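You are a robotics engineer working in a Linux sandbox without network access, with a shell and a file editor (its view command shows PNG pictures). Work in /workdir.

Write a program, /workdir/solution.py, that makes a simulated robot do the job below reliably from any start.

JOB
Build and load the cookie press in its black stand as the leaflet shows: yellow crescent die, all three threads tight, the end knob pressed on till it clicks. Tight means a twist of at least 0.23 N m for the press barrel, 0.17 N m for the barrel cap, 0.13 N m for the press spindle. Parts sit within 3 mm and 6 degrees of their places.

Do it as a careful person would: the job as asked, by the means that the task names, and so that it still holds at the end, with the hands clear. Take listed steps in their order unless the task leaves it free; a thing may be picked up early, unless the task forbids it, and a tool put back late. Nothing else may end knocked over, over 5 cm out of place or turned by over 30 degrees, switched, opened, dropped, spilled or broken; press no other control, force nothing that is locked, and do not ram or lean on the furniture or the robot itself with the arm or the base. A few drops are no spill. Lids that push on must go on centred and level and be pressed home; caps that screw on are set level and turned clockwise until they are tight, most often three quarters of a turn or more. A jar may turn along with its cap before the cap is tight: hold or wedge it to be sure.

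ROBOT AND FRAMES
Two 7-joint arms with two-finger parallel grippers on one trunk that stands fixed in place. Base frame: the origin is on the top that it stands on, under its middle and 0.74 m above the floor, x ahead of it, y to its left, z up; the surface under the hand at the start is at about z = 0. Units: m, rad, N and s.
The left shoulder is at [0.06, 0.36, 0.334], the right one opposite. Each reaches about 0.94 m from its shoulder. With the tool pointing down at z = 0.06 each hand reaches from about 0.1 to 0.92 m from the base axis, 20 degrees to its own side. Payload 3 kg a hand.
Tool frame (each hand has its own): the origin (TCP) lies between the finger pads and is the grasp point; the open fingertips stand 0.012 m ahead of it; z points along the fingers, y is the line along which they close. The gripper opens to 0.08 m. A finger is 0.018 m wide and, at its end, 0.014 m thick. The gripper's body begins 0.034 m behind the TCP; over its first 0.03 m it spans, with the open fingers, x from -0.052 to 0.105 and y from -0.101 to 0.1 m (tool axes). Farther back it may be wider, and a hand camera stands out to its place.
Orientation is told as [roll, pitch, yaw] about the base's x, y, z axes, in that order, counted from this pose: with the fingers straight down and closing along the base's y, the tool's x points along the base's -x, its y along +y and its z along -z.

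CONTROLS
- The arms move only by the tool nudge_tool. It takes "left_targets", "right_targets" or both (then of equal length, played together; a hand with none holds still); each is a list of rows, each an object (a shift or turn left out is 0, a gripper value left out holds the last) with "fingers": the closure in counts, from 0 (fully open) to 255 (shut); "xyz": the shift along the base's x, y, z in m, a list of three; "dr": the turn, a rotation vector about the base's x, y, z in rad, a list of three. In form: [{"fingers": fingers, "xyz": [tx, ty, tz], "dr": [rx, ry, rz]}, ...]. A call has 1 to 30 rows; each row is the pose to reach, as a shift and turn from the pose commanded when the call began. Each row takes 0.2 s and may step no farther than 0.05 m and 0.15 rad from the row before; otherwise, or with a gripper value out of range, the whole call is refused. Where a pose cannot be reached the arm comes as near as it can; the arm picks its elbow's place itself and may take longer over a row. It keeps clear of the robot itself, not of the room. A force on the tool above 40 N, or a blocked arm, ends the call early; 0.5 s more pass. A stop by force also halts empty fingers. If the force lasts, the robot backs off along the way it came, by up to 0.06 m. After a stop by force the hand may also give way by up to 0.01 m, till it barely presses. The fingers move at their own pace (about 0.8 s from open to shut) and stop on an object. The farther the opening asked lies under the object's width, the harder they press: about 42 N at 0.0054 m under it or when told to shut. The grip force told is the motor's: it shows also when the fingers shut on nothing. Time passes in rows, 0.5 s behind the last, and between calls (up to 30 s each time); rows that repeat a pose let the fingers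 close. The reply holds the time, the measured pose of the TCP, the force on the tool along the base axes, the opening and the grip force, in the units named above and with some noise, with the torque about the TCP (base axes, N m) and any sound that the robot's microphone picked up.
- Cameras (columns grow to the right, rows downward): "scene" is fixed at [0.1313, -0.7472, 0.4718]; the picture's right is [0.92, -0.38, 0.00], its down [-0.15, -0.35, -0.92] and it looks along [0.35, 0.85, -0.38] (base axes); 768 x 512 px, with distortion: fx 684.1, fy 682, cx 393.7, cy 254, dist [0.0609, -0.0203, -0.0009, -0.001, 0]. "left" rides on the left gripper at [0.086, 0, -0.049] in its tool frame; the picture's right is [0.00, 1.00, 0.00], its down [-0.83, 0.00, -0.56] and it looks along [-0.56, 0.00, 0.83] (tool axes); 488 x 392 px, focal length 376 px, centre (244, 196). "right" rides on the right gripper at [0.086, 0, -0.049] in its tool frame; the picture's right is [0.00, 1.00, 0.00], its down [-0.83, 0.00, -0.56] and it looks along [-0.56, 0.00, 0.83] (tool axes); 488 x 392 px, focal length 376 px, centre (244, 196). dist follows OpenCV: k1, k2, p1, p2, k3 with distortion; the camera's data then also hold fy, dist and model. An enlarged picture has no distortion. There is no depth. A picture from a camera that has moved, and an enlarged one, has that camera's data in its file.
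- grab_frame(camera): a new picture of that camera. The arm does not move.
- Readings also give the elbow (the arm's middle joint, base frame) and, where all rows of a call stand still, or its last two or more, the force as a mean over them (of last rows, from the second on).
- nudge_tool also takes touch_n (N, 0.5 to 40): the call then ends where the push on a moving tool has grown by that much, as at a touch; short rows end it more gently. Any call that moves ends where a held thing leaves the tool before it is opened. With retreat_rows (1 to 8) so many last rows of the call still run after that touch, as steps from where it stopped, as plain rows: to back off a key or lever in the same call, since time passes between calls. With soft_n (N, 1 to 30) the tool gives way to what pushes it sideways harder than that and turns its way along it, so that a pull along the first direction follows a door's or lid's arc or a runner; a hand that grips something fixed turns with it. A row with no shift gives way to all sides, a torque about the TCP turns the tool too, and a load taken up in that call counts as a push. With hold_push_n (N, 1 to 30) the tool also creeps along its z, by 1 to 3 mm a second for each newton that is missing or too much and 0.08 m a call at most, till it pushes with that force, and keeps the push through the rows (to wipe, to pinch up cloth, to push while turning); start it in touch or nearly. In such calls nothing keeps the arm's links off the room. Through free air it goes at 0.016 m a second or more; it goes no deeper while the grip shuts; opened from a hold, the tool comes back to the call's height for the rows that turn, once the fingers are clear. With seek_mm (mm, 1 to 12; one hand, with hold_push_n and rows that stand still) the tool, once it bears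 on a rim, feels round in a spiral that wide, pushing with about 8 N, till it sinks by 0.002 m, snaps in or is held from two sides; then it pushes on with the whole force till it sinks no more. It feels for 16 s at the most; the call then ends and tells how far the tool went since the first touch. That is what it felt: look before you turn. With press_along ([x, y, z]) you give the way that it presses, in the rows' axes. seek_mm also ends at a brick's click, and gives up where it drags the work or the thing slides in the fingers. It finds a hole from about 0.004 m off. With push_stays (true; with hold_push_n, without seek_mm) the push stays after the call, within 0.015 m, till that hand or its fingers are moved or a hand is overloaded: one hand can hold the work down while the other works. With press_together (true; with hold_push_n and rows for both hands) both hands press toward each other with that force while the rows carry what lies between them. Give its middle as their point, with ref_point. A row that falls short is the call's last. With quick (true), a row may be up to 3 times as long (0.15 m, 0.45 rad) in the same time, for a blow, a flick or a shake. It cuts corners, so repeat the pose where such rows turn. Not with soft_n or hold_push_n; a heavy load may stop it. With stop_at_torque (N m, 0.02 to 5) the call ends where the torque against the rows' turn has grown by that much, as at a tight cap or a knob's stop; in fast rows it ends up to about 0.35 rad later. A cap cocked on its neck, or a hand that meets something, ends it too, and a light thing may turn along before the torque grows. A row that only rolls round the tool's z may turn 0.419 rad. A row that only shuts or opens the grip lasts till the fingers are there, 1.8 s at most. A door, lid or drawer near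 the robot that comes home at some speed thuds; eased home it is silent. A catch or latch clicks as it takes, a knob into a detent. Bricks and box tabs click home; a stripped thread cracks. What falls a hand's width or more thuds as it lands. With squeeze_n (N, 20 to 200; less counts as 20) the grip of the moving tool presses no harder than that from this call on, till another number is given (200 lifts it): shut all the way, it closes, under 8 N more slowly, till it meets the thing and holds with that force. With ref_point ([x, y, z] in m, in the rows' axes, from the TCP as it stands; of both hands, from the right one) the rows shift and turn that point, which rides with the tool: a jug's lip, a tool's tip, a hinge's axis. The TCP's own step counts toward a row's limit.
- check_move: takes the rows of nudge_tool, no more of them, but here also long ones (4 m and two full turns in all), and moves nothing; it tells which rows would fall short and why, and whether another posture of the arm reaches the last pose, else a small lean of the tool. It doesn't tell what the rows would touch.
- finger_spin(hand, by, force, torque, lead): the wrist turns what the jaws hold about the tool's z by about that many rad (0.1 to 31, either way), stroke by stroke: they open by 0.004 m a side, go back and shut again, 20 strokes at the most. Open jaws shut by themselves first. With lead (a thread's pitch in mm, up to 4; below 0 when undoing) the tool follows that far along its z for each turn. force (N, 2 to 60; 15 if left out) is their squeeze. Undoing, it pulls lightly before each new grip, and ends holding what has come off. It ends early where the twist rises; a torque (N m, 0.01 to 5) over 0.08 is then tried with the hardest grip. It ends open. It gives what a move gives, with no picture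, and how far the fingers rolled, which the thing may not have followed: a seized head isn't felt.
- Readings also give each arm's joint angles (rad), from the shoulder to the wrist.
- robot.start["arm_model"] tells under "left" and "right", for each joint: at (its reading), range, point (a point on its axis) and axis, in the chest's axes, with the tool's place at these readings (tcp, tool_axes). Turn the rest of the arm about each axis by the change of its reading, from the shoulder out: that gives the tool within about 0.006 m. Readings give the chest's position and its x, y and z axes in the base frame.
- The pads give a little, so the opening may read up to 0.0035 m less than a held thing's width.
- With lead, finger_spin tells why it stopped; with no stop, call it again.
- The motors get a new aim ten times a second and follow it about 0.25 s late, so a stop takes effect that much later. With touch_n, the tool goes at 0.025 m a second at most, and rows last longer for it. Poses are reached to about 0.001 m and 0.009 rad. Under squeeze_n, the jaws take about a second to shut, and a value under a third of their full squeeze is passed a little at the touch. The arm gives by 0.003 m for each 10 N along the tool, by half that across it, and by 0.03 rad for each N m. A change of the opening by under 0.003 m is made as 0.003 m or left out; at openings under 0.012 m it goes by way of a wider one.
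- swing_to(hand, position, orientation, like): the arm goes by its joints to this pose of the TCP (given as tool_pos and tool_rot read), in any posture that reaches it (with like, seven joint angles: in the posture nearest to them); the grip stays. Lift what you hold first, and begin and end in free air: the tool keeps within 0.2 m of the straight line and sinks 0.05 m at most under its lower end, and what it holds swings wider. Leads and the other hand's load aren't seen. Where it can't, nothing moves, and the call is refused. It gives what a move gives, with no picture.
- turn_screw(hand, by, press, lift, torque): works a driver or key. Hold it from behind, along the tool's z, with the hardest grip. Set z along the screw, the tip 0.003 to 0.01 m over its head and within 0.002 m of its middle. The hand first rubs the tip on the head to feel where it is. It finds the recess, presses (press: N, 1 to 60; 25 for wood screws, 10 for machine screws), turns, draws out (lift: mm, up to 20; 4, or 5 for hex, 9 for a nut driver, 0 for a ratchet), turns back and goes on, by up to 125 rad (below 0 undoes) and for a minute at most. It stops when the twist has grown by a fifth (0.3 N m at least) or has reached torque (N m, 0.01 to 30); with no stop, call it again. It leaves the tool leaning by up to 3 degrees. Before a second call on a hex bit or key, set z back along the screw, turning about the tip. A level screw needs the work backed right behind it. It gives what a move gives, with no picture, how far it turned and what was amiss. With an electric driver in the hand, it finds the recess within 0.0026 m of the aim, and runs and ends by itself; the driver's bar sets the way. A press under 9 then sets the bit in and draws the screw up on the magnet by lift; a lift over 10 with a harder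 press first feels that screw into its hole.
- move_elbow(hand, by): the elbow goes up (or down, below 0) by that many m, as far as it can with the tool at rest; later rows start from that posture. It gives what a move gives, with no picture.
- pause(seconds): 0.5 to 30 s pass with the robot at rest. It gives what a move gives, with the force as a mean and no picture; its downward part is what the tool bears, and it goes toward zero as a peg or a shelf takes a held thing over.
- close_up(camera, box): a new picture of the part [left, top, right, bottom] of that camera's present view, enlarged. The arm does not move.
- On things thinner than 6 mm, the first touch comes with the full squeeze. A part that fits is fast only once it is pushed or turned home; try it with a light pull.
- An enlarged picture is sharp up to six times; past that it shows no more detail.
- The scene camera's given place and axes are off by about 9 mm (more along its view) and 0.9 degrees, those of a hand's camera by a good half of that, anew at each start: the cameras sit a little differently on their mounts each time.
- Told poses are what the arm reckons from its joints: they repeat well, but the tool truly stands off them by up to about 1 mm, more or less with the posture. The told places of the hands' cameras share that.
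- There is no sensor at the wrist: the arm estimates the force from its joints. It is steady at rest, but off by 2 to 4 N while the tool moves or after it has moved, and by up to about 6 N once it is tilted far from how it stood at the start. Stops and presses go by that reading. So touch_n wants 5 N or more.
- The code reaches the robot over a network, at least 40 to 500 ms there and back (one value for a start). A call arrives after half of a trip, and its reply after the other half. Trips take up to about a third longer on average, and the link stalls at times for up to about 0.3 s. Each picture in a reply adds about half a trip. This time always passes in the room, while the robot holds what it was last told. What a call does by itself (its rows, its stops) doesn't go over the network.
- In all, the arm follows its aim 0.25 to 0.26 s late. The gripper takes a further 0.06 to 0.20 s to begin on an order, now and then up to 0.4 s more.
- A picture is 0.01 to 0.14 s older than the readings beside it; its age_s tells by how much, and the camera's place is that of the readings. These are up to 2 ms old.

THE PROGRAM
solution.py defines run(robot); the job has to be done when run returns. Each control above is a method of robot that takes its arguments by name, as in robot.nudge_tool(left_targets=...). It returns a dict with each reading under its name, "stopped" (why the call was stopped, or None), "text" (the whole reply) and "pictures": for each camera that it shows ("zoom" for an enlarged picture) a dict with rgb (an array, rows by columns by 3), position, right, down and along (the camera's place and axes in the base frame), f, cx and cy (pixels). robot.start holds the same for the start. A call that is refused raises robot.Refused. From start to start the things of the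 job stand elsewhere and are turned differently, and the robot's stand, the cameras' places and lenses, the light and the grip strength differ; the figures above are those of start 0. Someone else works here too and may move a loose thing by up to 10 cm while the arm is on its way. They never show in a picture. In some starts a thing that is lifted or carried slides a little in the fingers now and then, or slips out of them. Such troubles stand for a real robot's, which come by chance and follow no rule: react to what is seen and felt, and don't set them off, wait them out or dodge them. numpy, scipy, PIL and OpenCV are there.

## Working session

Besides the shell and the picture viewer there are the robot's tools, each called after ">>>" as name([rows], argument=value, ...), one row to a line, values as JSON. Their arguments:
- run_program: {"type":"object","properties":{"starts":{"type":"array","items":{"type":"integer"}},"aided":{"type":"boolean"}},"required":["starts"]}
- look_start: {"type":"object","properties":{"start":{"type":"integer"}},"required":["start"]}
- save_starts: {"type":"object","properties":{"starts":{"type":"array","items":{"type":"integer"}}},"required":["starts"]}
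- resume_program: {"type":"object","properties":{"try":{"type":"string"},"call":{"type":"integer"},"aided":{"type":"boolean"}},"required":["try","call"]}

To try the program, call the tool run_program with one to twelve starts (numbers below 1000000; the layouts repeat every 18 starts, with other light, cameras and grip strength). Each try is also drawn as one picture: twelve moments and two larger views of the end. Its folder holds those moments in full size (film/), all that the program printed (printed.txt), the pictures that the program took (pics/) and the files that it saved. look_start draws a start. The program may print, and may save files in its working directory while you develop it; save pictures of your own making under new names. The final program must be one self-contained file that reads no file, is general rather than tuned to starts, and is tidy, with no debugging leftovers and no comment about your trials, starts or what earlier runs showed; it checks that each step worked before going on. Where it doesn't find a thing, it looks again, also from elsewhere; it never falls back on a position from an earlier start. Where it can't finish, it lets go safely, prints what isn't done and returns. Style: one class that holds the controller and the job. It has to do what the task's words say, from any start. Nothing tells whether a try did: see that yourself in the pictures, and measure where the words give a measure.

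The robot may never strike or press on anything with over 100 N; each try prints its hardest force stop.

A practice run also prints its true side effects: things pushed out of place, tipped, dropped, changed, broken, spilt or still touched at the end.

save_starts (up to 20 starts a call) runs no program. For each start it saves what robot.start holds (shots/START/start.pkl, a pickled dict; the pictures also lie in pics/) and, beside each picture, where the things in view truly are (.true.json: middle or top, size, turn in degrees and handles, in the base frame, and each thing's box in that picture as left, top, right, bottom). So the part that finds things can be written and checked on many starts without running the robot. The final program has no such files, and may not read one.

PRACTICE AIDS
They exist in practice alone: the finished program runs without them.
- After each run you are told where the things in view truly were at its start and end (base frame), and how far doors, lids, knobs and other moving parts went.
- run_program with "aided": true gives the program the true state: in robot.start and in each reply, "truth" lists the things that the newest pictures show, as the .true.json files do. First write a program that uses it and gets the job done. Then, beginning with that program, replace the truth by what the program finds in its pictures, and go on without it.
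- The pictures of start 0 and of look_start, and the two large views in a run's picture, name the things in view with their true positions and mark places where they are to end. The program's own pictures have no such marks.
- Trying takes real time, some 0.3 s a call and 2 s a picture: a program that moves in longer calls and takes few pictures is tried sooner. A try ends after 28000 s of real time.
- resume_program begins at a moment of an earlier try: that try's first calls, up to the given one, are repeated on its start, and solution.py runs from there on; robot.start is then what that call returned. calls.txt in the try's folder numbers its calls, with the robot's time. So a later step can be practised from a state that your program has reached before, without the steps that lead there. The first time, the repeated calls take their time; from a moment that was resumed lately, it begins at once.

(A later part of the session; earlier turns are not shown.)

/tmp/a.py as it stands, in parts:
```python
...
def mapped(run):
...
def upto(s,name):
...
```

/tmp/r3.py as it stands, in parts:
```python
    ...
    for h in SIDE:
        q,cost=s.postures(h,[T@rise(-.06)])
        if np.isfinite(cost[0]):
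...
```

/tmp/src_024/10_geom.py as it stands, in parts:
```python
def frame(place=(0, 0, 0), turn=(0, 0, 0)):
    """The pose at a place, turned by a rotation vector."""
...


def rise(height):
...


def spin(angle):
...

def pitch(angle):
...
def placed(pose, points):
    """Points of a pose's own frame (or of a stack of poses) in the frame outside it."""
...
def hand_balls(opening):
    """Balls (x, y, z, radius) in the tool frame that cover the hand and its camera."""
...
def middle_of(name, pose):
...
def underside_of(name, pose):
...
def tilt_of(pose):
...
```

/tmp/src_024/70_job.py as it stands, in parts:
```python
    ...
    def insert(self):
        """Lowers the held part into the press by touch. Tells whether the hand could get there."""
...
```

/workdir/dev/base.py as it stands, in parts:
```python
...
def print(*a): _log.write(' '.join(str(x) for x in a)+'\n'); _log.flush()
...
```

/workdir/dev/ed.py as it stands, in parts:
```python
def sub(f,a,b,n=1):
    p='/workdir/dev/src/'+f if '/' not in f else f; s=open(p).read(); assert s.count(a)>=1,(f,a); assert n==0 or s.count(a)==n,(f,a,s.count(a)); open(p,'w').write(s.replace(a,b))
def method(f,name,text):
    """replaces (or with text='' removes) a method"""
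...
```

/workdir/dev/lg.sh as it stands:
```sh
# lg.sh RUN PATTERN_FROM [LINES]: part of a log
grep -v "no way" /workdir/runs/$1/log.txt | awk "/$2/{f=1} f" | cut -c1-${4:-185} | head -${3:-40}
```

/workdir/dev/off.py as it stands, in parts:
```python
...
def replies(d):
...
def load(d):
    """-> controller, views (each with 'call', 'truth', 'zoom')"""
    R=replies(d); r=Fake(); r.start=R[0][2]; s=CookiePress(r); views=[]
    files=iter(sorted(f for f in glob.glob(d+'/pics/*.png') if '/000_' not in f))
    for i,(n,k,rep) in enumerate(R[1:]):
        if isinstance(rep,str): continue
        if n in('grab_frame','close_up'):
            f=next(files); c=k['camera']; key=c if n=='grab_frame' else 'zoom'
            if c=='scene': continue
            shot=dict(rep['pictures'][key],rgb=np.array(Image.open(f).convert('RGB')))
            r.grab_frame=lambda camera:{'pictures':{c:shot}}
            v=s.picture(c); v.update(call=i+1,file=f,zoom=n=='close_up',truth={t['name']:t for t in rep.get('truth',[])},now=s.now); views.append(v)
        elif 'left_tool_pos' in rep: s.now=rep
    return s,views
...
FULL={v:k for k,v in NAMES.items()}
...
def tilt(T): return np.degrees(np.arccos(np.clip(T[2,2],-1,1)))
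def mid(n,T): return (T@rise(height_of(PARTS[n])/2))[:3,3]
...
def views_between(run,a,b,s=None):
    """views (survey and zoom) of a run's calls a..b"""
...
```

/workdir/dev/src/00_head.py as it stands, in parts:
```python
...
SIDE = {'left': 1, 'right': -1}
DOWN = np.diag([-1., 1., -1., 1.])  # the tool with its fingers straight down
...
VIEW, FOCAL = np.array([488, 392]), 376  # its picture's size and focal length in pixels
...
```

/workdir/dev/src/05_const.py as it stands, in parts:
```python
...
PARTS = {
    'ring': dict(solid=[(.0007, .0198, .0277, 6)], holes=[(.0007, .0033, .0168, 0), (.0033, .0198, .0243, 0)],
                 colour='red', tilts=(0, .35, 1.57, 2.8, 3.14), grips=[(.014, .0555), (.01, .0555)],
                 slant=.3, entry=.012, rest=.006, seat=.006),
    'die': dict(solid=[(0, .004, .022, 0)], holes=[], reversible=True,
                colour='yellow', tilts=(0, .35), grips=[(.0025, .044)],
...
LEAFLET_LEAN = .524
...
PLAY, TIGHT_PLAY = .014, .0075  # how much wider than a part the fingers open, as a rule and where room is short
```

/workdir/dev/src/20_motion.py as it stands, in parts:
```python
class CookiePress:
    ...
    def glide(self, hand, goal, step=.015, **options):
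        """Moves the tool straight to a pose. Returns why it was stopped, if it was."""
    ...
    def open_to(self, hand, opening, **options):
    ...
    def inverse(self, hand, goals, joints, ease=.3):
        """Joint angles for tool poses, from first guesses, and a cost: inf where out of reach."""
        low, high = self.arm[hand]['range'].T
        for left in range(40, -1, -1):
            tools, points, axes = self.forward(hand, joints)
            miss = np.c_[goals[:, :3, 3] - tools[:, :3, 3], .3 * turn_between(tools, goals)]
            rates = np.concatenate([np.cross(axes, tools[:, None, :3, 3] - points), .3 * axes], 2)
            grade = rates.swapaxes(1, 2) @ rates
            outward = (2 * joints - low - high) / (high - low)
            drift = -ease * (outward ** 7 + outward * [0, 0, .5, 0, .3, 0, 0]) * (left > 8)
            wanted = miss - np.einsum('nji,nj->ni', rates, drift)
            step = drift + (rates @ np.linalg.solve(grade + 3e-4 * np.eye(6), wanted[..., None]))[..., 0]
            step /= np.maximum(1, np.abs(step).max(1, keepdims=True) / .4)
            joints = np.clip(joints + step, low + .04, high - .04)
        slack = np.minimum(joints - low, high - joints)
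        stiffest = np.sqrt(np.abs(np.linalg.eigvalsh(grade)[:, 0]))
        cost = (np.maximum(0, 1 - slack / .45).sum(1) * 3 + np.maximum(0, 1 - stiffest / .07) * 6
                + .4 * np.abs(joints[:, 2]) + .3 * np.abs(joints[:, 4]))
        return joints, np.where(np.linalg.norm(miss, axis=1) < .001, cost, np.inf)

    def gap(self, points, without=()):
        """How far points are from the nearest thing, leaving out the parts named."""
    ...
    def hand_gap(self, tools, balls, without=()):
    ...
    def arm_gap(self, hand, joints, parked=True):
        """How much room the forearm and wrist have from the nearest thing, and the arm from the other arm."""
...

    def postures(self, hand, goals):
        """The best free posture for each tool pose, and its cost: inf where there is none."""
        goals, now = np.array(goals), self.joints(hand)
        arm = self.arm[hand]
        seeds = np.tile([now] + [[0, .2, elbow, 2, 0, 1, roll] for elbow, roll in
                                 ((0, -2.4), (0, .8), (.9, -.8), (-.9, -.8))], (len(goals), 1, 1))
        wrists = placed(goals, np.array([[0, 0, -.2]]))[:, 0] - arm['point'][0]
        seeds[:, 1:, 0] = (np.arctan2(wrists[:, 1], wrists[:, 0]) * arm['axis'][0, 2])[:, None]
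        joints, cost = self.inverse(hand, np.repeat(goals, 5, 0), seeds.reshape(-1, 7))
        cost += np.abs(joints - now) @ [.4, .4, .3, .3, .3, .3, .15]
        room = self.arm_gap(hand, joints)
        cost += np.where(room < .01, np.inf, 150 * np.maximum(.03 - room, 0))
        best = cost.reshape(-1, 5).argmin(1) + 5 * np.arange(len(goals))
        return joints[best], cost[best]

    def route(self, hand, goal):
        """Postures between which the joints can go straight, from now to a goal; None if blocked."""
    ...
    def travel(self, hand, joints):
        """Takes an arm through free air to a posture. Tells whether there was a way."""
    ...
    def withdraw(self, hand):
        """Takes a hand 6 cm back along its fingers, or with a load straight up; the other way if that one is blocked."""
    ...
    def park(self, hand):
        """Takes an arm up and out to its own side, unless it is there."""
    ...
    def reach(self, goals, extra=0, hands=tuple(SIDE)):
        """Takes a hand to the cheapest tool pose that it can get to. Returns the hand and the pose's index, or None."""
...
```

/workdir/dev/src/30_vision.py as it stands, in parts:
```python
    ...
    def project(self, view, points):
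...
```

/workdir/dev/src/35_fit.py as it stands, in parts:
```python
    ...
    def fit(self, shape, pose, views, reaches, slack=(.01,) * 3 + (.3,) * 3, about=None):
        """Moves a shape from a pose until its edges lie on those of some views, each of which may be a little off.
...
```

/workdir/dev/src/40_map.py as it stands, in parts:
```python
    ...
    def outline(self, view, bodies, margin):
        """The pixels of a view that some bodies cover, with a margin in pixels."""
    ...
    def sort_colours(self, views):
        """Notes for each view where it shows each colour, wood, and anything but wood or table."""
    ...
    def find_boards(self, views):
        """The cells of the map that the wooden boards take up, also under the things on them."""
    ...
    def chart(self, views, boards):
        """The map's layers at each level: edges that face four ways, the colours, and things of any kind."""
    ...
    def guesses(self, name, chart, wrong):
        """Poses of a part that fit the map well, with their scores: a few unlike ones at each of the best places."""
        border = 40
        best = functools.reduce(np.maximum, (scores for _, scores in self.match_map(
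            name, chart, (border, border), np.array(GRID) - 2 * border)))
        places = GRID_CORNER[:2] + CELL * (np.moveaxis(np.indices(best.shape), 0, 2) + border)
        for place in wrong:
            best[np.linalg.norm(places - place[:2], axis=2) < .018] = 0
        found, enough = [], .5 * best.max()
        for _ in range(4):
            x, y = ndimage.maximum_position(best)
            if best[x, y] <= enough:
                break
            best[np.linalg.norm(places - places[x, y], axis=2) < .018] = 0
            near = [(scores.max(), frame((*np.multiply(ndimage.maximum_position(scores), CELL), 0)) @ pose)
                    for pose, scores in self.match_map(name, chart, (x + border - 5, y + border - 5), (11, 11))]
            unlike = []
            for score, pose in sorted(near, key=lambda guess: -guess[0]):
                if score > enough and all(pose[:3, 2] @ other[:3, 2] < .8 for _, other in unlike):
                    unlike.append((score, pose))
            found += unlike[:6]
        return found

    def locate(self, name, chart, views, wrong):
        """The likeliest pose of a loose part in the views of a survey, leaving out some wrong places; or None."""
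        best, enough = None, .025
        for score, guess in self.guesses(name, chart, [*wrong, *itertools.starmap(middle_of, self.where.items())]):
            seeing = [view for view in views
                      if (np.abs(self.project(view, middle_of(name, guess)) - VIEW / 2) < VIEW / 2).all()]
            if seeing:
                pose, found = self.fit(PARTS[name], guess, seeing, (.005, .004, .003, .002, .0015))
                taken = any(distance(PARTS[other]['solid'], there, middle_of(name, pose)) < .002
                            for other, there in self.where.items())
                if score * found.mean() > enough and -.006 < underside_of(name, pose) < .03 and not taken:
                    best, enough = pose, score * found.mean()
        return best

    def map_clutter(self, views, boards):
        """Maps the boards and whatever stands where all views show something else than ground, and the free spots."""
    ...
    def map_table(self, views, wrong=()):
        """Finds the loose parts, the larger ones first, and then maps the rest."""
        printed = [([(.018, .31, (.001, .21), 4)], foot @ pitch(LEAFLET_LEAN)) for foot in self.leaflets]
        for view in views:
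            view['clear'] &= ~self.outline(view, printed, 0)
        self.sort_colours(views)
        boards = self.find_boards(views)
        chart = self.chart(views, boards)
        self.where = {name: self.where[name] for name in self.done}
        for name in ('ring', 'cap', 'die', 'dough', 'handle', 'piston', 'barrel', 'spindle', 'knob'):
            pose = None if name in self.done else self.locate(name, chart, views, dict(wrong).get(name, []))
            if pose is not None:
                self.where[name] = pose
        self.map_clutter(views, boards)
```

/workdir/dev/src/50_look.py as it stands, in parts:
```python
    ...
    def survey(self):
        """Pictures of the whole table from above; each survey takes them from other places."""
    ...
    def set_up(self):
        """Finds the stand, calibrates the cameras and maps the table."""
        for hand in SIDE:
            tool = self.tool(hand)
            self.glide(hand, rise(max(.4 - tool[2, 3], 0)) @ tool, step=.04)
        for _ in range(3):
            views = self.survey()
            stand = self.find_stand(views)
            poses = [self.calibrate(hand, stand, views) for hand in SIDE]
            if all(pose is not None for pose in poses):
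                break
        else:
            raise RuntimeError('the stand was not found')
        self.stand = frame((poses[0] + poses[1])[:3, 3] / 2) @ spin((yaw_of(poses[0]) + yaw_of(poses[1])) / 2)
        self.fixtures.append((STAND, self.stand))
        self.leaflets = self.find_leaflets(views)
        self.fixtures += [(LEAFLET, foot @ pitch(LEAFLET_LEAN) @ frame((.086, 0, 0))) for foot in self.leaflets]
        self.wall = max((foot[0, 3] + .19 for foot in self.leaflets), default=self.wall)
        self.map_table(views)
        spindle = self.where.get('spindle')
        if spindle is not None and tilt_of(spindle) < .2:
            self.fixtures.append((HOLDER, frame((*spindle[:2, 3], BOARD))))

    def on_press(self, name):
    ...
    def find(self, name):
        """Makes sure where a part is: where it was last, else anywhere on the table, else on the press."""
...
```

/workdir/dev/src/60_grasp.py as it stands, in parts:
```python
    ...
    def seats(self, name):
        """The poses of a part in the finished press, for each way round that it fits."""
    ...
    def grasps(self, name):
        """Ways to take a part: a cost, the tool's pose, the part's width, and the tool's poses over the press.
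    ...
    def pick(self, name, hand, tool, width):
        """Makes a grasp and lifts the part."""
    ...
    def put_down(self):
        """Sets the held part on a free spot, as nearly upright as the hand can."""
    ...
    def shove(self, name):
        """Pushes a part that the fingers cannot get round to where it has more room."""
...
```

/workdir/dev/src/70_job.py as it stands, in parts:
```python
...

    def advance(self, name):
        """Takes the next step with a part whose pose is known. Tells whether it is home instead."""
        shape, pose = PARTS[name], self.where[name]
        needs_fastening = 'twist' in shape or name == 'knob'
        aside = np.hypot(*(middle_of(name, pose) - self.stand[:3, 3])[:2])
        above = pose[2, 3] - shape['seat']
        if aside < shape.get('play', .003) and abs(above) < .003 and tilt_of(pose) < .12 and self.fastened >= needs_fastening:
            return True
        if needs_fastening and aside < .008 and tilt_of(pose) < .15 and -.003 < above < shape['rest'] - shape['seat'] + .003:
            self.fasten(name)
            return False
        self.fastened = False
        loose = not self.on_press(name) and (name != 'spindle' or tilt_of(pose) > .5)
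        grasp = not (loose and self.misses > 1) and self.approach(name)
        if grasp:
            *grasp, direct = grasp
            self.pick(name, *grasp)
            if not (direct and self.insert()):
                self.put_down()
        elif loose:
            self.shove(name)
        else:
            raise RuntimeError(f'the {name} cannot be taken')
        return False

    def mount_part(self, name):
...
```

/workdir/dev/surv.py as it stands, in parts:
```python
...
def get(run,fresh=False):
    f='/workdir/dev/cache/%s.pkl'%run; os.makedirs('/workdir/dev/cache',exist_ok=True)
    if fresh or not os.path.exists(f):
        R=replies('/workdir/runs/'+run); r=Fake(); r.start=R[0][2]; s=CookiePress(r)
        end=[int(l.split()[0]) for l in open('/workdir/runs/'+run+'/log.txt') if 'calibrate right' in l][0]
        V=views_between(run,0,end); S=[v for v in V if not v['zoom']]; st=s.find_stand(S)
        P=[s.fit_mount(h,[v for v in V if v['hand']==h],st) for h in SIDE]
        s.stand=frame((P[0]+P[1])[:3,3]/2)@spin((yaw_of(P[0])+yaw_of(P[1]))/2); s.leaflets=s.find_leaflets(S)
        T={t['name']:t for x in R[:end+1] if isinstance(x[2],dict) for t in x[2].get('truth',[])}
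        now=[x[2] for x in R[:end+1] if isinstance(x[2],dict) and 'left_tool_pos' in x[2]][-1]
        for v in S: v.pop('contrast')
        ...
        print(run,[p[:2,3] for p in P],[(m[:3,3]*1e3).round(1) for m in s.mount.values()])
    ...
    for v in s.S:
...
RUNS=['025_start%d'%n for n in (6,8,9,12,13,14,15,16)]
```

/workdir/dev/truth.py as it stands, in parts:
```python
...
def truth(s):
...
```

```bash
cd /workdir; cat > /tmp/e2.py <<'E'
import sys; sys.path.insert(0,'/workdir/dev')
from ed import *
sub('20_motion.py',"""        \"\"\"Joint angles for tool poses, from first guesses, and a cost: inf where out of reach.\"\"\"
        low, high = self.arm[hand]['range'].T
""","""        \"\"\"Joint angles for tool poses, from first guesses, and a cost: inf where out of reach.

        With some ease, the elbow gives way to keep the joints off their stops.
        \"\"\"
        (low, high), first = self.arm[hand]['range'].T, joints
""")
sub('20_motion.py',"outward * [0, 0, .5, 0, .3, 0, 0])","(joints - first) * [0, 0, .3, 0, 0, 0, 0])")
method('20_motion.py','postures','''
    def postures(self, hand, goals):
        """The best free posture for each tool pose, and its cost: inf where there is none."""
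        goals, now, arm = np.array(goals), self.joints(hand), self.arm[hand]
        guesses = [now] + [[-.7 * elbow, .8, elbow, 2, -.8 * elbow, 1, roll]
                           for elbow in (-1.3, -.4, .4, 1.3) for roll in (-2.4, .8)]
        count, seeds = len(guesses), np.tile(guesses, (len(goals), 1, 1))
        wrists = placed(goals, np.array([[0, 0, -.2]]))[:, 0] - arm['point'][0]
        seeds[:, 1:, 0] += (np.arctan2(wrists[:, 1], wrists[:, 0]) * arm['axis'][0, 2])[:, None]
        joints, cost = self.inverse(hand, np.repeat(goals, count, 0), seeds.reshape(-1, 7))
        cost += np.abs(joints - now) @ [.4, .4, .3, .3, .3, .3, .15]
        room = self.arm_gap(hand, joints)
        cost += np.where(room < .01, np.inf, 150 * np.maximum(.03 - room, 0))
        best = cost.reshape(-1, count).argmin(1) + count * np.arange(len(goals))
        return joints[best], cost[best]
''')
E
python3 /tmp/e2.py; python3 /tmp/r3.py 14 die | head -8; python3 /tmp/r3.py 9 die; python3 /tmp/r3.py 9 die dough | head -5;  python3 /tmp/r3.py 9 die barrel | head -5
```

```text
0.5 True tilt 2 yaw 138 gap 0.0030  right 5.1 0.8 0.8 gap 0.032 press 1.2 route True[ 0.6  1.2  1.1  1.5 -1.1  1.1 -0.6]
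1.7 True tilt 2 yaw 138 gap 0.0040  right 5.1 0.8 0.8 gap 0.032 press 1.2 route True[ 0.6  1.2  1.1  1.5 -1.1  1.1 -0.6]
1.9 True tilt 12 yaw 138 gap 0.0025  right 2.0 0.7 0.7 gap 0.053 press 0.9 route True[ 0.5  1.1  1.   1.6 -0.9  0.9 -0.7]
3.1 True tilt 12 yaw 138 gap 0.0034  right 2.0 0.7 0.7 gap 0.056 press 0.9 route True[ 0.5  1.1  1.   1.6 -0.9  0.9 -0.7]
15.7 False tilt 2 yaw 138 gap 0.0040  right 5.1 0.8 0.8 gap 0.032 press 0.0 route True[ 0.6  1.2  1.1  1.5 -1.1  1.1 -0.6]
16.1 False tilt 2 yaw 138 gap 0.0030  right 5.1 0.8 0.8 gap 0.032 press 0.0 route True[ 0.6  1.2  1.1  1.5 -1.1  1.1 -0.6]
16.5 False tilt 12 yaw 138 gap 0.0025  right 2.0 0.7 0.7 gap 0.053 press 0.0 route True[ 0.5  1.1  1.   1.6 -0.9  0.9 -0.7]
17.6 False tilt 12 yaw 138 gap 0.0034  right 2.0 0.7 0.7 gap 0.056 press 0.0 route True[ 0.5  1.1  1.   1.6 -0.9  0.9 -0.7]
74.8 True tilt 4 yaw 138 gap -0.0035 
88.8 False tilt 4 yaw 138 gap -0.0035 
74.8 True tilt 4 yaw 138 gap -0.0035 
88.8 False tilt 4 yaw 138 gap -0.0035 
2.8 True tilt 13 yaw 138 gap 0.0016  right 2.4 0.7 0.7 gap 0.053 press 1.0 route True[ 0.5  1.1  1.   1.6 -0.9  0.9 -0.7]
3.7 True tilt 13 yaw 138 gap 0.0029  right 2.4 0.7 0.7 gap 0.055 press 1.0 route True[ 0.5  1.1  1.   1.6 -0.9  0.9 -0.7]
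17.4 False tilt 13 yaw 138 gap 0.0016  right 2.4 0.7 0.7 gap 0.053 press 0.0 route True[ 0.5  1.1  1.   1.6 -0.9  0.9 -0.7]
18.3 False tilt 13 yaw 138 gap 0.0029  right 2.4 0.7 0.7 gap 0.055 press 0.0 route True[ 0.5  1.1  1.   1.6 -0.9  0.9 -0.7]
73.4 True tilt 4 yaw 138 gap -0.0035 
```

```bash
cd /workdir; bash dev/lg.sh 025_start12 "study barrel" 22 230; python3 dev/rep.py 025_start12 "press spindle" 196-202 2>&1 | cut -c1-330 | head -20; ls runs/025_start12 runs/025_start12/film
```

```text
 183  310 study barrel mid [0.3339 0.3471 0.0317] t94.1 y-177.7 true [0.334, 0.347, 0.032] t95 y165.0 share 0.39 (5s)
 186  322 approach right tool [0.3323 0.3853 0.0359 t5.9 y92.3] grip [-84.7 -0.0 -7.9 | 56.4 0.0 90.0] direct False 
          last look: shift [ 0.1 -0.   0.1] share 0.42
 195  331 pick open 0.0442 force 27.2 grip [-84.3 0.0 -7.2 | 56.5 0.0 90.0] 
 199  340 check_grip [-84.2 0.0 -8.7 | 56.3 0.0 90.0] mid [ 0.3086 -0.1735  0.0992] true [0.308, -0.173, 0.099] t9 y-45.0 share 0.30 
 200  342 glide right goal [0.3083 -0.1722 0.1106 t89.6 y150.0] at [0.3103 -0.1716 0.1266 t86.1 y96.0] ght hand): the force on the tool passed its limit at 48 N (the reading F[-0.3, 4.9, 1.0] 
   !!! Trying again: the right hand did not get to its place: stopped in row 2 (right hand): the force on the tool passed its limit at 48 N (the readings are from after the stop); the commanded pose is now the measured one
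 205  348 check_grip [-84.1 -0.0 -9.4 | 56.2 0.0 90.0] mid [ 0.4361 -0.1405  0.0911] true [0.435, -0.139, 0.091] t8 y-75.0 share 0.38 
 209  353 glide right goal [0.4363 -0.1405 0.0824 t89.3 y-60.0] at [0.4366 -0.1409 0.0884 t89.2 y-55.4] touch F[-1.6, 5.2, 3.3] 
 211  357 put_down done 
 221  381 study barrel mid [ 0.4387 -0.1451  0.0471] t0.0 y0.0 true [0.439, -0.145, 0.048] t0 y-75.0 share 0.41 (8s)
 223  392 approach left tool [0.4387 -0.1451 0.0801 t0.0 y-165.0] grip [0.0 0.0 80.0 | 0.0 0.0 15.0] direct True 
          last look: shift [-0.3  0.2 -0. ] share 0.45
 232  402 pick open 0.0459 force 27.6 grip [1.1 0.0 80.3 | -0.4 0.0 15.1] 
 236  406 check_grip [2.2 -0.2 80.0 | -1.2 0.1 15.1] mid [0.2792 0.0294 0.0855] true [0.279, 0.03, 0.086] t0 y-75.0 share 0.44 
 238  410 glide left goal [0.2801 0.0304 0.0955 t1.2 y-165.0] at [0.2803 0.0300 0.0996 t1.2 y-164.8] touch F[-0.8, 0.0, 1.8] 
 240  489 call [0.2778 0.0296 0.0988 t2.0 y14.5] stops so far: 1, the hardest at 48 N / fingers rolled: 19.443 / strokes: 8 / stopped: the twist at the wrist rose to the torque asked for 
 250  506 study barrel mid [0.2791 0.0304 0.0601] t0.3 y-0.0 true [0.28, 0.03, 0.06] t0 y-88.0 share 0.41 (3s)
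 259  530 study dough mid [0.2715 0.357  0.0333] t0.0 y-125.3 true [0.272, 0.357, 0.034] t0 y73.0 share 0.55 
 264  545 approach right tool [0.2725 0.3563 0.0517 t10.0 y-35.3] grip [6.4 -0.0 43.4 | -9.9 0.0 -90.0] direct True 
 281  563 pick open 0.0319 force 1.9 grip [6.1 0.0 43.5 | -10.2 0.0 -90.0] 
 287  571 check_grip [5.9 -0.1 43.1 | -10.1 0.0 -90.0] mid [0.2799 0.03   0.146 ] true [0.28, 0.03, 0.147] t0 y169.0 share 0.51 
196 swing_to right  {} 337.2 [0.3303, -0.0004, 0.3805] 0.0442 27.7 [0.7, 1.1, -0.4]  [([0.321, -0.276, 0.063], 0)]
197 swing_to right  {} 339.4 [0.3085, -0.1731, 0.1372] 0.0442 28.0 [0.3, 4.9, 3.7]  [([0.32, -0.277, 0.063], 2)]
198 pause right  {} 340.5 [0.3085, -0.173, 0.1372] 0.0442 27.8 [0.4, 5.1, 3.8]  [([0.32, -0.277, 0.063], 2)]
199 close_up right  {} None None None None None  [([0.32, -0.277, 0.063], 2)]
200 nudge_tool right  {} 341.8 [0.3103, -0.1716, 0.1266] 0.0442 28.1 [-0.3, 4.9, 1.0] stopped in row 2 (right hand): the force on the tool passed its limit  [([0.321, -0.276, 0.063], 0)]
201 pause right  {} 342.9 [0.3102, -0.1716, 0.1265] 0.0442 28.0 [-0.5, 4.4, 3.2]  [([0.321, -0.276, 0.063], 0)]
202 nudge_tool right  {} 345.1 [0.3094, -0.1714, 0.1854] 0.0442 27.7 [-0.1, 4.8, -0.7]  [([0.321, -0.276, 0.063], 0)]

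runs/025_start12:
calls.txt
cases.pkl
film
film.png
log.txt
pics
printed.txt
replies.pkl
solution.py

runs/025_start12/film:
00_0s.png
01_22s.png
02_60s.png
03_89s.png
04_151s.png
05_200s.png
06_283s.png
07_357s.png
08_576s.png
09_769s.png
10_1068s.png
11_1142s.png
```

```bash
cd /workdir; bash dev/lg.sh 025_start16 "study barrel" 30 200
```

```text
 139  258 study barrel mid [0.3541 0.4619 0.0257] t92.6 y-104.6 true [0.354, 0.462, 0.025] t93 y72.0 share 0.37 (5s)
 142  274 approach left tool [0.3400 0.4606 0.0334 t30.1 y165.4] grip [-60.0 0.0 9.5 | 57.3 0.0 90.0] direct False 
          last look: shift [-0.6 -0.4 -0.1] share 0.41
          last look: shift [ 0.  -0.5 -0.1] share 0.38
 147  279 glide left goal [0.3396 0.4606 0.0331 t30.1 y164.6] at [0.3389 0.4591 0.0352 t30.4 y164.6] touch F[-0.4, 1.5, 1.8] 
 150  284 glide left goal [0.3390 0.4592 0.0955 t30.2 y164.6] at [0.3392 0.4589 0.0738 t30.1 y164.5] ft hand): the held thing left the tool; the commanded pose is now the  F[-1.3, 1.5, 0.7] 
   !!! Trying again: the barrel did not come up with the hand
 181  329 map_table 12 views; missing []; leaflets ['[0.5060 0.1340 0.0000 t0.0 y-7.0]', '[0.5360 0.7700 0.0000 t0.0 y0.0]'] (9s)
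 195  369 study barrel mid [0.3473 0.4694 0.0262] t92.2 y-94.4 true [0.348, 0.469, 0.025] t93 y77.0 share 0.35 (5s)
 197  380 approach left tool [0.3456 0.4661 0.0322 t32.3 y170.5] grip [-46.3 0.0 15.2 | 56.4 0.0 84.3] direct False 
          last look: shift [-0.2  0.1 -0. ] share 0.44
 203  386 glide left goal [0.3454 0.4663 0.0319 t32.3 y170.6] at [0.3450 0.4635 0.0375 t32.4 y170.7] touch F[-1.3, 1.4, 2.0] 
   !!! Trying again: the fingers did not get round the barrel
 219  420 study barrel mid [0.3474 0.4695 0.0264] t92.3 y-94.3 true [0.348, 0.469, 0.025] t93 y77.0 share 0.33 (5s)
 220  430 approach left tool [0.3457 0.4662 0.0323 t32.3 y170.6] grip [-46.3 0.0 15.2 | 56.4 0.0 84.3] direct False 
          last look: shift [-0.3 -0.1 -0.2] share 0.44
          last look: shift [ 0.   0.3 -0.2] share 0.45
 225  435 glide left goal [0.3454 0.4663 0.0320 t32.3 y170.6] at [0.3445 0.4636 0.0372 t32.3 y170.5] touch F[-1.2, 1.1, 2.2] 
   !!! Trying again: the fingers did not get round the barrel
 241  470 study barrel mid [0.3474 0.4694 0.0272] t93.0 y-94.3 true [0.348, 0.469, 0.025] t93 y77.0 share 0.33 (5s)
 245  485 glide left goal [0.3415 0.4552 0.0577 t0.0 y-112.5] at [0.3494 0.4727 0.0581 t0.3 y-112.8] touch F[-0.4, 1.5, 3.1] 
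 246  487 shove done 
 274  525 map_table 12 views; missing []; leaflets ['[0.5060 0.1340 0.0000 t0.0 y-7.0]', '[0.5360 0.7700 0.0000 t0.0 y0.0]'] (9s)
 287  568 study barrel mid [0.3388 0.4523 0.0245] t91.7 y-95.8 true [0.34, 0.452, 0.025] t93 y73.0 share 0.34 (5s)
 287  568 approach none 
   !!! Trying again: the barrel cannot be reached
 300  609 study barrel mid [0.3389 0.4525 0.0242] t91.8 y-95.7 true [0.34, 0.452, 0.025] t93 y73.0 share 0.33 (5s)
 300  609 approach none 
   !!! Trying again: the barrel cannot be reached
 313  649 study barrel mid [0.3387 0.4529 0.0256] t91.8 y-95.6 true [0.34, 0.452, 0.025] t93 y73.0 share 0.34 (5s)
```

```bash
cd /workdir; grep -h "map_table" runs/02[345]_*/log.txt | sed 's/leaflets.*//' | awk '{$1="";$2="";print}' | sort | uniq -c; head -22 runs/025_start12/log.txt | cut -c1-190
cat > /tmp/g.py <<'E'
import sys; sys.path.insert(0,'/tmp')
from a import *
def scores(s,S,names):
    printed = [([(.018, .31, (.001, .21), 4)], foot @ pitch(LEAFLET_LEAN)) for foot in s.leaflets]
    for view in S: view['clear'] &= ~s.outline(view, printed, 0)
    s.sort_colours(S); chart=s.chart(S,s.find_boards(S)); s.where={}
    for name in names:
        out=[]
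        for score,guess in s.guesses(name,chart,[]):
            seeing=[v for v in S if (np.abs(s.project(v,middle_of(name,guess))-VIEW/2)<VIEW/2).all()]
            if not seeing: continue
            pose,found=s.fit(PARTS[name],guess,seeing,(.005,.004,.003,.002,.0015))
            out.append('%.3f*%.2f e%d t%d'%(score,found.mean(),1e3*np.linalg.norm(mid(name,pose)-s.truth[FULL[name]]['centre']),tilt(pose)))
        print(name,' | '.join(out[:6]),flush=True)
if __name__=='__main__':
    s=get('025_start12'); scores(s,s.S,['spindle'])
    S=[v for v in views_between('025_start12',100,182,s) if not v['zoom']]; print(len(S)); scores(s,S,['spindle'])
    for r in RUNS: s=get(r); scores(s,s.S,['spindle'])
E
python3 /tmp/g.py
```

```text
      2   map_table 12 views; missing ['cap'];
      1   map_table 12 views; missing ['die'];
      3   map_table 12 views; missing ['ring'];
      1   map_table 12 views; missing ['spindle'];
     47   map_table 12 views; missing [];
      4   map_table 8 views; missing [];
  43   58 calibrate left [0.2798 0.0300 0.0000 t0.0 y0.0] 
  62   96 calibrate right [0.2796 0.0303 0.0000 t0.0 y-0.2] 
  62   96 map_table 12 views; missing []; leaflets ['[0.4280 0.1360 0.0000 t0.0 y8.0]', '[0.4860 0.7200 0.0000 t0.0 y0.0]'] (12s)
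  68  126 study ring mid [0.3158 0.1294 0.0175] t0.0 y117.6 true [0.316, 0.129, 0.018] t0 y178.0 share 0.61 (5s)
  70  134 approach right tool [0.3169 0.1300 0.0285 t10.0 y27.6] grip [2.4 0.0 20.8 | -9.9 0.0 90.0] direct True 
  79  144 pick open 0.0557 force 27.4 grip [1.8 0.0 20.9 | -10.1 -0.0 90.0] 
   !!! Trying again: the right arm was stopped on its way: stopped (right hand): the held thing left the tool; the commanded pose is now the measured one
 107  176 map_table 12 views; missing ['spindle']; leaflets ['[0.4280 0.1360 0.0000 t0.0 y8.0]', '[0.4860 0.7200 0.0000 t0.0 y0.0]'] (11s)
 116  207 study ring mid [0.3055 0.0874 0.017 ] t16.8 y-163.3 true [0.306, 0.088, 0.017] t17 y-163.0 share 0.64 (4s)
 118  217 approach right tool [0.3062 0.0906 0.0276 t16.8 y-71.1] grip [-0.0 0.0 21.0 | -0.0 -0.0 -90.0] direct True 
 127  227 pick open 0.0554 force 27.5 grip [0.6 0.0 21.1 | -0.4 0.0 -90.3] 
 131  230 check_grip [0.6 -0.1 21.1 | -1.1 -0.0 -90.3] mid [0.2797 0.03   0.0337] true [0.28, 0.03, 0.034] t0 y-150.0 share 0.68 
 135  235 glide right goal [0.2795 0.0303 0.0231 t1.1 y-60.3] at [0.2795 0.0300 0.0270 t0.9 y-60.4] touch F[0.6, 1.1, 0.8] 
 142  245 study ring mid [0.2794 0.03   0.0158] t0.9 y-29.8 true [0.28, 0.03, 0.016] t0 y-150.0 share 0.61 (5s)
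 148  262 study die mid [0.2101 0.2476 0.0177] t0.0 y-120.0 true [0.21, 0.247, 0.018] t0 y-94.0 share 0.78 
 150  268 approach right tool [0.2110 0.2467 0.0251 t10.0 y-45.0] grip [0.4 0.0 9.5 | -9.9 -0.0 -104.8] direct True 
 160  278 pick open 0.0431 force 26.6 grip [0.7 0.0 9.3 | -9.9 0.0 -104.8] 
 166  285 check_grip [0.8 0.1 9.2 | -10.3 -0.0 -104.8] mid [0.2797 0.0304 0.0399] true [0.28, 0.031, 0.04] t0 y-4.0 share 0.84 
 170  289 glide right goal [0.2802 0.0309 0.0409 t10.3 y44.9] at [0.2795 0.0311 0.0404 t10.5 y44.8]  F[-0.7, 0.9, -0.3] 
 177  300 study die mid [0.2786 0.0289 0.0106] t0.5 y0.0 true [0.279, 0.029, 0.011] t0 y-3.0 share 0.83 
 183  310 study barrel mid [0.3339 0.3471 0.0317] t94.1 y-177.7 true [0.334, 0.347, 0.032] t95 y165.0 share 0.39 (5s)
 186  322 approach right tool [0.3323 0.3853 0.0359 t5.9 y92.3] grip [-84.7 -0.0 -7.9 | 56.4 0.0 90.0] direct False 
spindle 0.185*0.18 e618 t88 | 0.177*0.17 e611 t82 | 0.177*0.17 e611 t82 | 0.136*0.17 e613 t91 | 0.159*0.17 e290 t86 | 0.111*0.18 e279 t86
4
spindle 0.171*0.18 e613 t87 | 0.147*0.18 e617 t82 | 0.163*0.16 e607 t82 | 0.099*0.18 e609 t85 | 0.162*0.21 e614 t90 | 0.147*0.18 e617 t82
spindle 0.183*0.34 e2 t0 | 0.170*0.16 e243 t81 | 0.132*0.18 e237 t84 | 0.152*0.22 e274 t86 | 0.134*0.20 e258 t81 | 0.151*0.22 e649 t84
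spindle 0.167*0.37 e1 t1 | 0.156*0.20 e845 t83 | 0.123*0.17 e845 t86 | 0.156*0.19 e600 t88 | 0.133*0.18 e602 t89 | 0.148*0.19 e833 t81
spindle 0.205*0.34 e2 t0 | 0.157*0.17 e575 t87 | 0.124*0.16 e579 t86 | 0.151*0.16 e198 t87 | 0.139*0.16 e199 t85 | 0.148*0.15 e195 t86
spindle 0.185*0.18 e618 t88 | 0.177*0.17 e611 t82 | 0.177*0.17 e611 t82 | 0.136*0.17 e613 t91 | 0.159*0.17 e290 t86 | 0.111*0.18 e279 t86
spindle 0.179*0.36 e1 t1 | 0.173*0.17 e302 t86 | 0.139*0.17 e298 t93 | 0.162*0.19 e382 t91 | 0.114*0.19 e369 t82 | 0.155*0.19 e297 t93
spindle 0.210*0.41 e1 t0 | 0.177*0.19 e261 t84 | 0.145*0.18 e261 t85 | 0.175*0.18 e358 t90 | 0.113*0.20 e348 t85 | 0.158*0.22 e318 t84
spindle 0.164*0.14 e239 t84 | 0.135*0.13 e237 t92 | 0.160*0.39 e1 t0 | 0.149*0.19 e553 t91 | 0.136*0.16 e556 t83 | 0.148*0.19 e297 t82
spindle 0.171*0.16 e568 t88 | 0.138*0.17 e574 t83 | 0.164*0.39 e2 t0 | 0.152*0.17 e278 t87 | 0.124*0.18 e280 t93 | 0.147*0.21 e346 t85
```

```bash
cd /workdir; cat > dev/allsurv.py <<'E'
"""runs locate on every recorded survey of some runs; prints true and best phantom score*share per part"""
import sys; sys.path.insert(0,'/workdir/dev')
from surv import *
def surveys(run):
    R=replies('/workdir/runs/'+run); g=[i for i,r in enumerate(R) if r[0]=='grab_frame']; groups=[[g[0]]]
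    for i in g[1:]:
        if i-groups[-1][-1]>12 or len(groups[-1])==12: groups.append([])
        groups[-1].append(i)
    for G in groups:
        T={t['name']:t for x in R[:G[-1]+1] if isinstance(x[2],dict) for t in x[2].get('truth',[])}
        yield G[0],G[-1],T
if __name__=='__main__':
  for run in sys.argv[1:]:
    for a,b,T in list(surveys(run))[:3]:
        s=get(run); S=[v for v in views_between(run,a,b,s) if not v['zoom']]; out=[]; fit=s.fit; guesses=s.guesses; rec=[]; cur=[]
        def g2(name,*k):
            r=guesses(name,*k); cur[:]=[(name,sc) for sc,_ in r]; s._g=r; return r
        def f2(shape,pose,*k):
            r=fit(shape,pose,*k); name=cur[0][0]; sc=[sc for sc,p in s._g if p is pose][0]
            rec.append((name,sc,r[1].mean(),np.linalg.norm(mid(name,r[0])-T[FULL[name]]['centre'])<.008)); return r
        s.guesses,s.fit=g2,f2
        for n in PARTS:
            if np.hypot(*(np.array(T[FULL[n]]['centre'])-s.stand[:3,3])[:2])<.01: s.where[n]=s.seats(n)[0]; s.done.append(n)
        t=time.time(); s.map_table(S)
        for n in PARTS:
            if n in s.done: continue
            b_=lambda k:max([(sc*f,sc,f) for m,sc,f,ok in rec if m==n and ok==k],default=(0,0,0))[1:]
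            ok=n in s.where and np.linalg.norm(mid(n,s.where[n])-T[FULL[n]]['centre'])<.008
            out.append(('%s%s %.2f*%.2f/%.2f*%.2f'%('' if ok else '!!',n[:3],*b_(True),*b_(False))).replace('0.','.').replace('/.00*.00',''))
        print(run[9:],a,' '.join(out),'%.0fs'%(time.time()-t),flush=True)
E
(python3 dev/allsurv.py 025_start{6,8,9,12} > /tmp/o1 2>&1 & python3 dev/allsurv.py 025_start{13,14,15,16} > /tmp/o2 2>&1; wait); cat /tmp/o1 /tmp/o2
```

```text
6 6 rin .35*.47/.31*.29 die .68*.76 bar .17*.31/.12*.19 dou .44*.69 pis .52*.54 cap .46*.45/.37*.22 spi .18*.34/.15*.22 han .32*.45/.20*.26 kno .54*.43 14s
6 160 bar .16*.31/.12*.20 dou .43*.62 pis .50*.51 cap .49*.44 spi .18*.32/.15*.22 han .31*.43/.18*.21 kno .56*.40/.37*.22 11s
8 5 rin .54*.43/.38*.21 die .65*.65/.33*.23 bar .30*.27 dou .49*.56/.27*.28 pis .52*.57 cap .38*.56/.37*.23 spi .17*.37/.16*.20 han .31*.49/.19*.28 kno .55*.41/.28*.34 13s
9 6 rin .54*.44/.42*.20 die .64*.68/.35*.23 bar .42*.37/.22*.24 dou .49*.55/.27*.24 pis .49*.50 cap .43*.47/.36*.25 spi .21*.34/.14*.20 han .30*.46/.19*.24 kno .58*.37 15s
9 70 rin .52*.46/.43*.21 die .65*.76/.34*.24 bar .42*.36/.22*.21 dou .49*.51/.27*.23 pis .49*.53 cap .43*.35/.40*.24 spi .20*.36/.18*.15 han .32*.48 kno .59*.37/.39*.23 14s
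9 124 rin .55*.40/.54*.33 die .64*.72/.37*.22 bar .41*.39/.24*.22 dou .48*.39/.29*.28 pis .47*.48/.24*.19 cap .44*.46/.38*.24 spi .20*.34/.17*.18 han .25*.44/.14*.25 kno .50*.34/.30*.31 14s
12 5 rin .52*.62/.48*.41 die .66*.84/.33*.27 bar .32*.42 dou .53*.75/.28*.25 pis .48*.52 cap .40*.59/.33*.29 spi .16*.36/.19*.18 han .40*.47/.28*.26 kno .44*.43/.32*.34 13s
12 83 rin .32*.58/.32*.28 die .68*.77/.37*.28 bar .32*.41 dou .49*.73/.29*.20 pis .49*.56 cap .46*.55/.39*.25 !!spi .00*.00/.17*.17 han .39*.48/.27*.30 kno .36*.40/.23*.29 13s
12 383 spi .14*.36/.19*.17 han .39*.46/.27*.28 kno .52*.41/.36*.24 8s
13 5 rin .55*.57 die .64*.84/.40*.25 bar .32*.42 dou .51*.68/.29*.27 pis .48*.54 cap .36*.51 spi .18*.35/.16*.19 han .35*.52/.19*.33 kno .51*.45 14s
13 145 bar .24*.37 dou .49*.68/.29*.25 pis .52*.52 cap .36*.55 spi .18*.36/.16*.21 han .37*.51/.22*.30 kno .49*.43 11s
13 199 bar .24*.38 dou .52*.72/.30*.26 pis .46*.55 cap .39*.55 spi .18*.35/.15*.18 han .35*.50/.18*.29 kno .40*.44 11s
14 5 rin .41*.53/.35*.23 die .66*.83/.38*.26 bar .26*.35/.14*.25 dou .50*.66/.29*.25 pis .39*.62/.20*.33 cap .41*.57/.28*.25 spi .21*.41/.16*.22 han .40*.55/.28*.31 kno .55*.49/.32*.33 14s
15 5 rin .51*.52/.39*.19 die .67*.86/.35*.24 bar .24*.39/.13*.22 dou .50*.71/.28*.28 pis .51*.63/.31*.29 cap .53*.57/.32*.20 spi .16*.39/.15*.19 han .28*.48/.15*.28 kno .51*.46/.28*.29 14s
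15 360 cap .45*.54 spi .17*.37/.17*.19 han .27*.49/.14*.31 kno .57*.44 8s
15 572 han .23*.47/.16*.28 kno .58*.47 6s
16 6 rin .52*.53/.36*.23 die .66*.83/.34*.29 bar .15*.35/.10*.27 dou .48*.72/.28*.22 pis .43*.51/.22*.29 cap .42*.51 spi .19*.39/.15*.22 han .43*.50/.23*.33 kno .58*.53 15s
16 157 bar .15*.36/.09*.17 dou .47*.68 pis .42*.49/.24*.22 cap .43*.49/.29*.22 spi .18*.39/.17*.20 han .41*.49/.23*.30 kno .59*.53 11s
16 250 bar .26*.37 dou .49*.71/.28*.23 pis .46*.52 cap .45*.51/.32*.26 spi .18*.39/.15*.22 han .40*.51/.20*.30 kno .58*.51 10s
```

```bash
cd /workdir; cat > /tmp/e3.py <<'E'
import sys; sys.path.insert(0,'/workdir/dev')
from ed import *
sub('40_map.py',"""        for _ in range(4):
            x, y = ndimage""","""        for _ in range(8):
            x, y = ndimage""")
sub('40_map.py',"""        best, enough = None, .025
""","""        best, enough = None, 0
""")
sub('40_map.py',"""                if score * found.mean() > enough and -.006 < underside_of(name, pose) < .03 and not taken:
                    best, enough = pose, score * found.mean()
""","""                score *= found.mean() - .2
                if score > max(enough, .005) and -.006 < underside_of(name, pose) < .03 and not taken:
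                    best, enough = pose, score
""")
sub('40_map.py',"best, enough = None, 0\n","best, enough = None, .005\n")
sub('40_map.py',"max(enough, .005)","enough")
sub('40_map.py','''"""Finds the loose parts, the larger ones first, and then maps the rest."""''','''"""Finds the loose parts, the larger ones first, and then maps the rest. Those not seen keep their places."""''')
sub('40_map.py',"        self.where = {name: self.where[name] for name in self.done}\n","        before, self.where = self.where, {name: self.where[name] for name in self.done}\n")
sub('40_map.py',"        self.map_clutter(views, boards)\n","        self.where = before | self.where\n        self.map_clutter(views, boards)\n")
sub('50_look.py',"""        self.map_table(views)
        spindle""","""        self.map_table(views)
        while len(self.where) < len(PARTS) and self.surveys < 3:
            self.map_table(self.survey())
        spindle""")
method('60_grasp.py','approach','''
    def choices(self, name):
        """The grasps that the arms can make, best first.

        Each is a cost, a hand, its posture 6 cm short, the tool's pose, the part's width, and whether it can go in so.
        """
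        options, choices, at_press = self.grasps(name), [], {}
        while options or choices:
            if options and (not choices or choices[0][0] > options[0][0] + 4):  # better ones may yet come
                batch, options = options[:100], options[100:]
                tools = np.array([option[1] for option in batch])
                for hand in SIDE:
                    joints, cost = self.postures(hand, tools @ rise(-.06))
                    there, strain = self.inverse(hand, tools, joints, ease=0)
                    strain[self.arm_gap(hand, there) < .003] = np.inf
                    cost = (cost + strain + self.inverse(hand, rise(.06) @ tools, there, ease=0)[1]) / 2
                    choices += zip(cost + [option[0] for option in batch], itertools.repeat(hand), joints, batch)
                choices = sorted((choice for choice in choices if np.isfinite(choice[0])), key=lambda choice: choice[0])
                continue
            cost, hand, joints, (_, tool, width, overs) = choices.pop(0)
            if overs and (hand, id(overs)) not in at_press:
                at_press[hand, id(overs)] = overs, self.postures(hand, overs)[1].min()
            if not overs or at_press[hand, id(overs)][1] < 15:
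                yield cost, hand, joints, tool, width, bool(overs)

    def effort(self, name):
        """The cost of the best grasp of a part."""
        return next(self.choices(name), [200])[0]

    def in_the_way(self, name):
        """A loose part that has to go before another one can be taken well, or None."""
        where, effort, found = self.where, self.effort(name), None
        away = {other: np.linalg.norm(middle_of(other, where[other]) - middle_of(name, where[name]))
                for other in where if other != name and other not in self.done}
        for other in sorted(away, key=away.get):
            if found is None and effort > 35 and away[other] < .16:
                self.where = {key: pose for key, pose in self.where.items() if key != other}
                if self.effort(name) < effort - (60 if other == 'spindle' else 25):
                    found = other
        self.where = where
        return found

    def approach(self, name):
        """Takes a hand to the best grasp that it can get to, but 6 cm short. Returns the hand and the grasp, or None."""
        for _, hand, joints, tool, width, direct in itertools.islice(self.choices(name), 20):
            self.park(*set(SIDE) - {hand})
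            play = PLAY if self.hand_gap(tool, hand_balls(width + PLAY), [name]) > .003 else TIGHT_PLAY
            if abs(self.now[hand + '_opening'] - width - play) > .001:
                self.open_to(hand, width + play)
            if self.travel(hand, joints):
                return hand, tool, width, direct
        return None
''')
s=open('/workdir/dev/src/60_grasp.py').read()
s+='''
    def roll(self, name):
        """Rolls the lying barrel under the fingertips to the side where it has more room."""
        pose, self.misses, (_, length, radius, _) = self.where[name], 0, PARTS[name]['solid'][0]
        axis = placed(rise(.01) @ pose, np.linspace((0, 0, 0), (0, 0, length), 10))
        way = max((frame(middle_of(name, pose), (0, 0, np.arctan2(pose[1, 2], pose[0, 2]) + turn)) for turn in (0, np.pi)),
                  key=lambda way: self.gap(axis + .025 * way[:3, 1], [name]).min())
        starts = np.array([way @ frame((0, -.008, radius + .008)) @ spin(turn) @ DOWN for turn in (0, np.pi, .5, np.pi + .5)])
        self.tried.append(starts[0])
        choice = self.reach(rise(.04) @ starts)
        if not choice:
            raise RuntimeError(f'the {name} cannot be reached')
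        hand, index = choice
        self.open_to(hand, 0)
        self.glide(hand, starts[index], step=.002, touch_n=5)
        self.glide(hand, frame(.04 * way[:3, 1]) @ self.tool(hand), step=.003, hold_push_n=5, press_along=[0, 0, -1])
        self.withdraw(hand)
        del self.where[name]
'''
open('/workdir/dev/src/60_grasp.py','w').write(s)
sub('70_job.py',"""        self.fastened = False
        loose = not self.on_press(name) and (name != 'spindle' or tilt_of(pose) > .5)
        grasp = not (loose and self.misses > 1) and self.approach(name)
        if grasp:
            *grasp, direct = grasp
            self.pick(name, *grasp)
            if not (direct and self.insert()):
                self.put_down()
        elif loose:
            self.shove(name)
        else:
            raise RuntimeError(f'the {name} cannot be taken')
        return False
""","""        self.fastened = False
        other = self.in_the_way(name)
        if other is None:
            self.carry(name, to_press=True)
        elif self.find(other):
            self.carry(other, to_press=False)
        return False
""")
sub('70_job.py',"    def advance(self, name):",'''    def carry(self, name, to_press):
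        """Takes a part to the press, or else to a free spot. One that is hemmed in is pushed out first."""
        tilt = tilt_of(self.where[name])
        loose, rolls = not self.on_press(name) and (name != 'spindle' or tilt > .5), name == 'barrel' and 1 < tilt < 2.2
        hemmed_in = loose and (self.misses > 1 or rolls and self.effort(name) > 32 + 20 * len(self.tried))
        grasp = not hemmed_in and self.approach(name)
        if grasp:
            *grasp, direct = grasp
            self.pick(name, *grasp)
            if not (to_press and direct and self.insert()):
                self.put_down()
        elif not loose:
            raise RuntimeError(f'the {name} cannot be taken')
        elif rolls:
            self.roll(name)
        else:
            self.shove(name)

    def advance(self, name):''')
E
python3 /tmp/e3.py; cat > /tmp/c.py <<'E'
import sys; sys.path.insert(0,'/tmp')
from a import *
for n in sys.argv[1:]:
    out=[]
    for nm in PARTS:
        s=mapped('025_start'+n); upto(s,nm); t=time.time(); c=next(s.choices(nm),None); o=s.in_the_way(nm)
        out.append('%s %s%s'%(nm[:3],'%.0f%s%s'%(c[0],c[1][0],'' if c[5] else '*') if c else 'NONE',' <'+o+' %.0f>'%s.effort(o) if o else ''))
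    print(n,' | '.join(out),flush=True)
E
(python3 /tmp/c.py 6 8 9 12 > /tmp/o1 2>&1 & python3 /tmp/c.py 13 14 15 16 > /tmp/o2 2>&1; wait); cat /tmp/o1 /tmp/o2
```

```text
6 rin 3r | die 3r | bar 25l* | dou 1r | pis 1l | cap 2l | spi 1l | han 5l | kno 6l
8 rin 1r | die 4r | bar 24r* | dou 1r | pis 2l | cap 2l | spi 1l | han 21l* | kno 3l
9 rin 1r | die NONE <barrel 39> | bar 39r* | dou 2r | pis 2l | cap 2l | spi 1l | han 3l | kno 5l
12 rin 2r | die 2r | bar 26r* | dou 2r | pis 2l | cap 2l | spi 1l | han 4l | kno 3l
13 rin 1r | die 3r | bar 22r* | dou 21r* | pis 2l | cap 17l* | spi 1l | han 4l | kno 3l
14 rin 1r | die 4r | bar 50l* | dou 1r | pis 2l | cap 2r | spi 1l | han 4l | kno 3l
15 rin 2r | die 3r | bar 42r* | dou 1r | pis 3l | cap 3r | spi 1l | han 21l* | kno 5l
16 rin 1r | die 2r | bar 43l* | dou 1r | pis 3l | cap 2l | spi 1l | han 5l | kno 43l*
```

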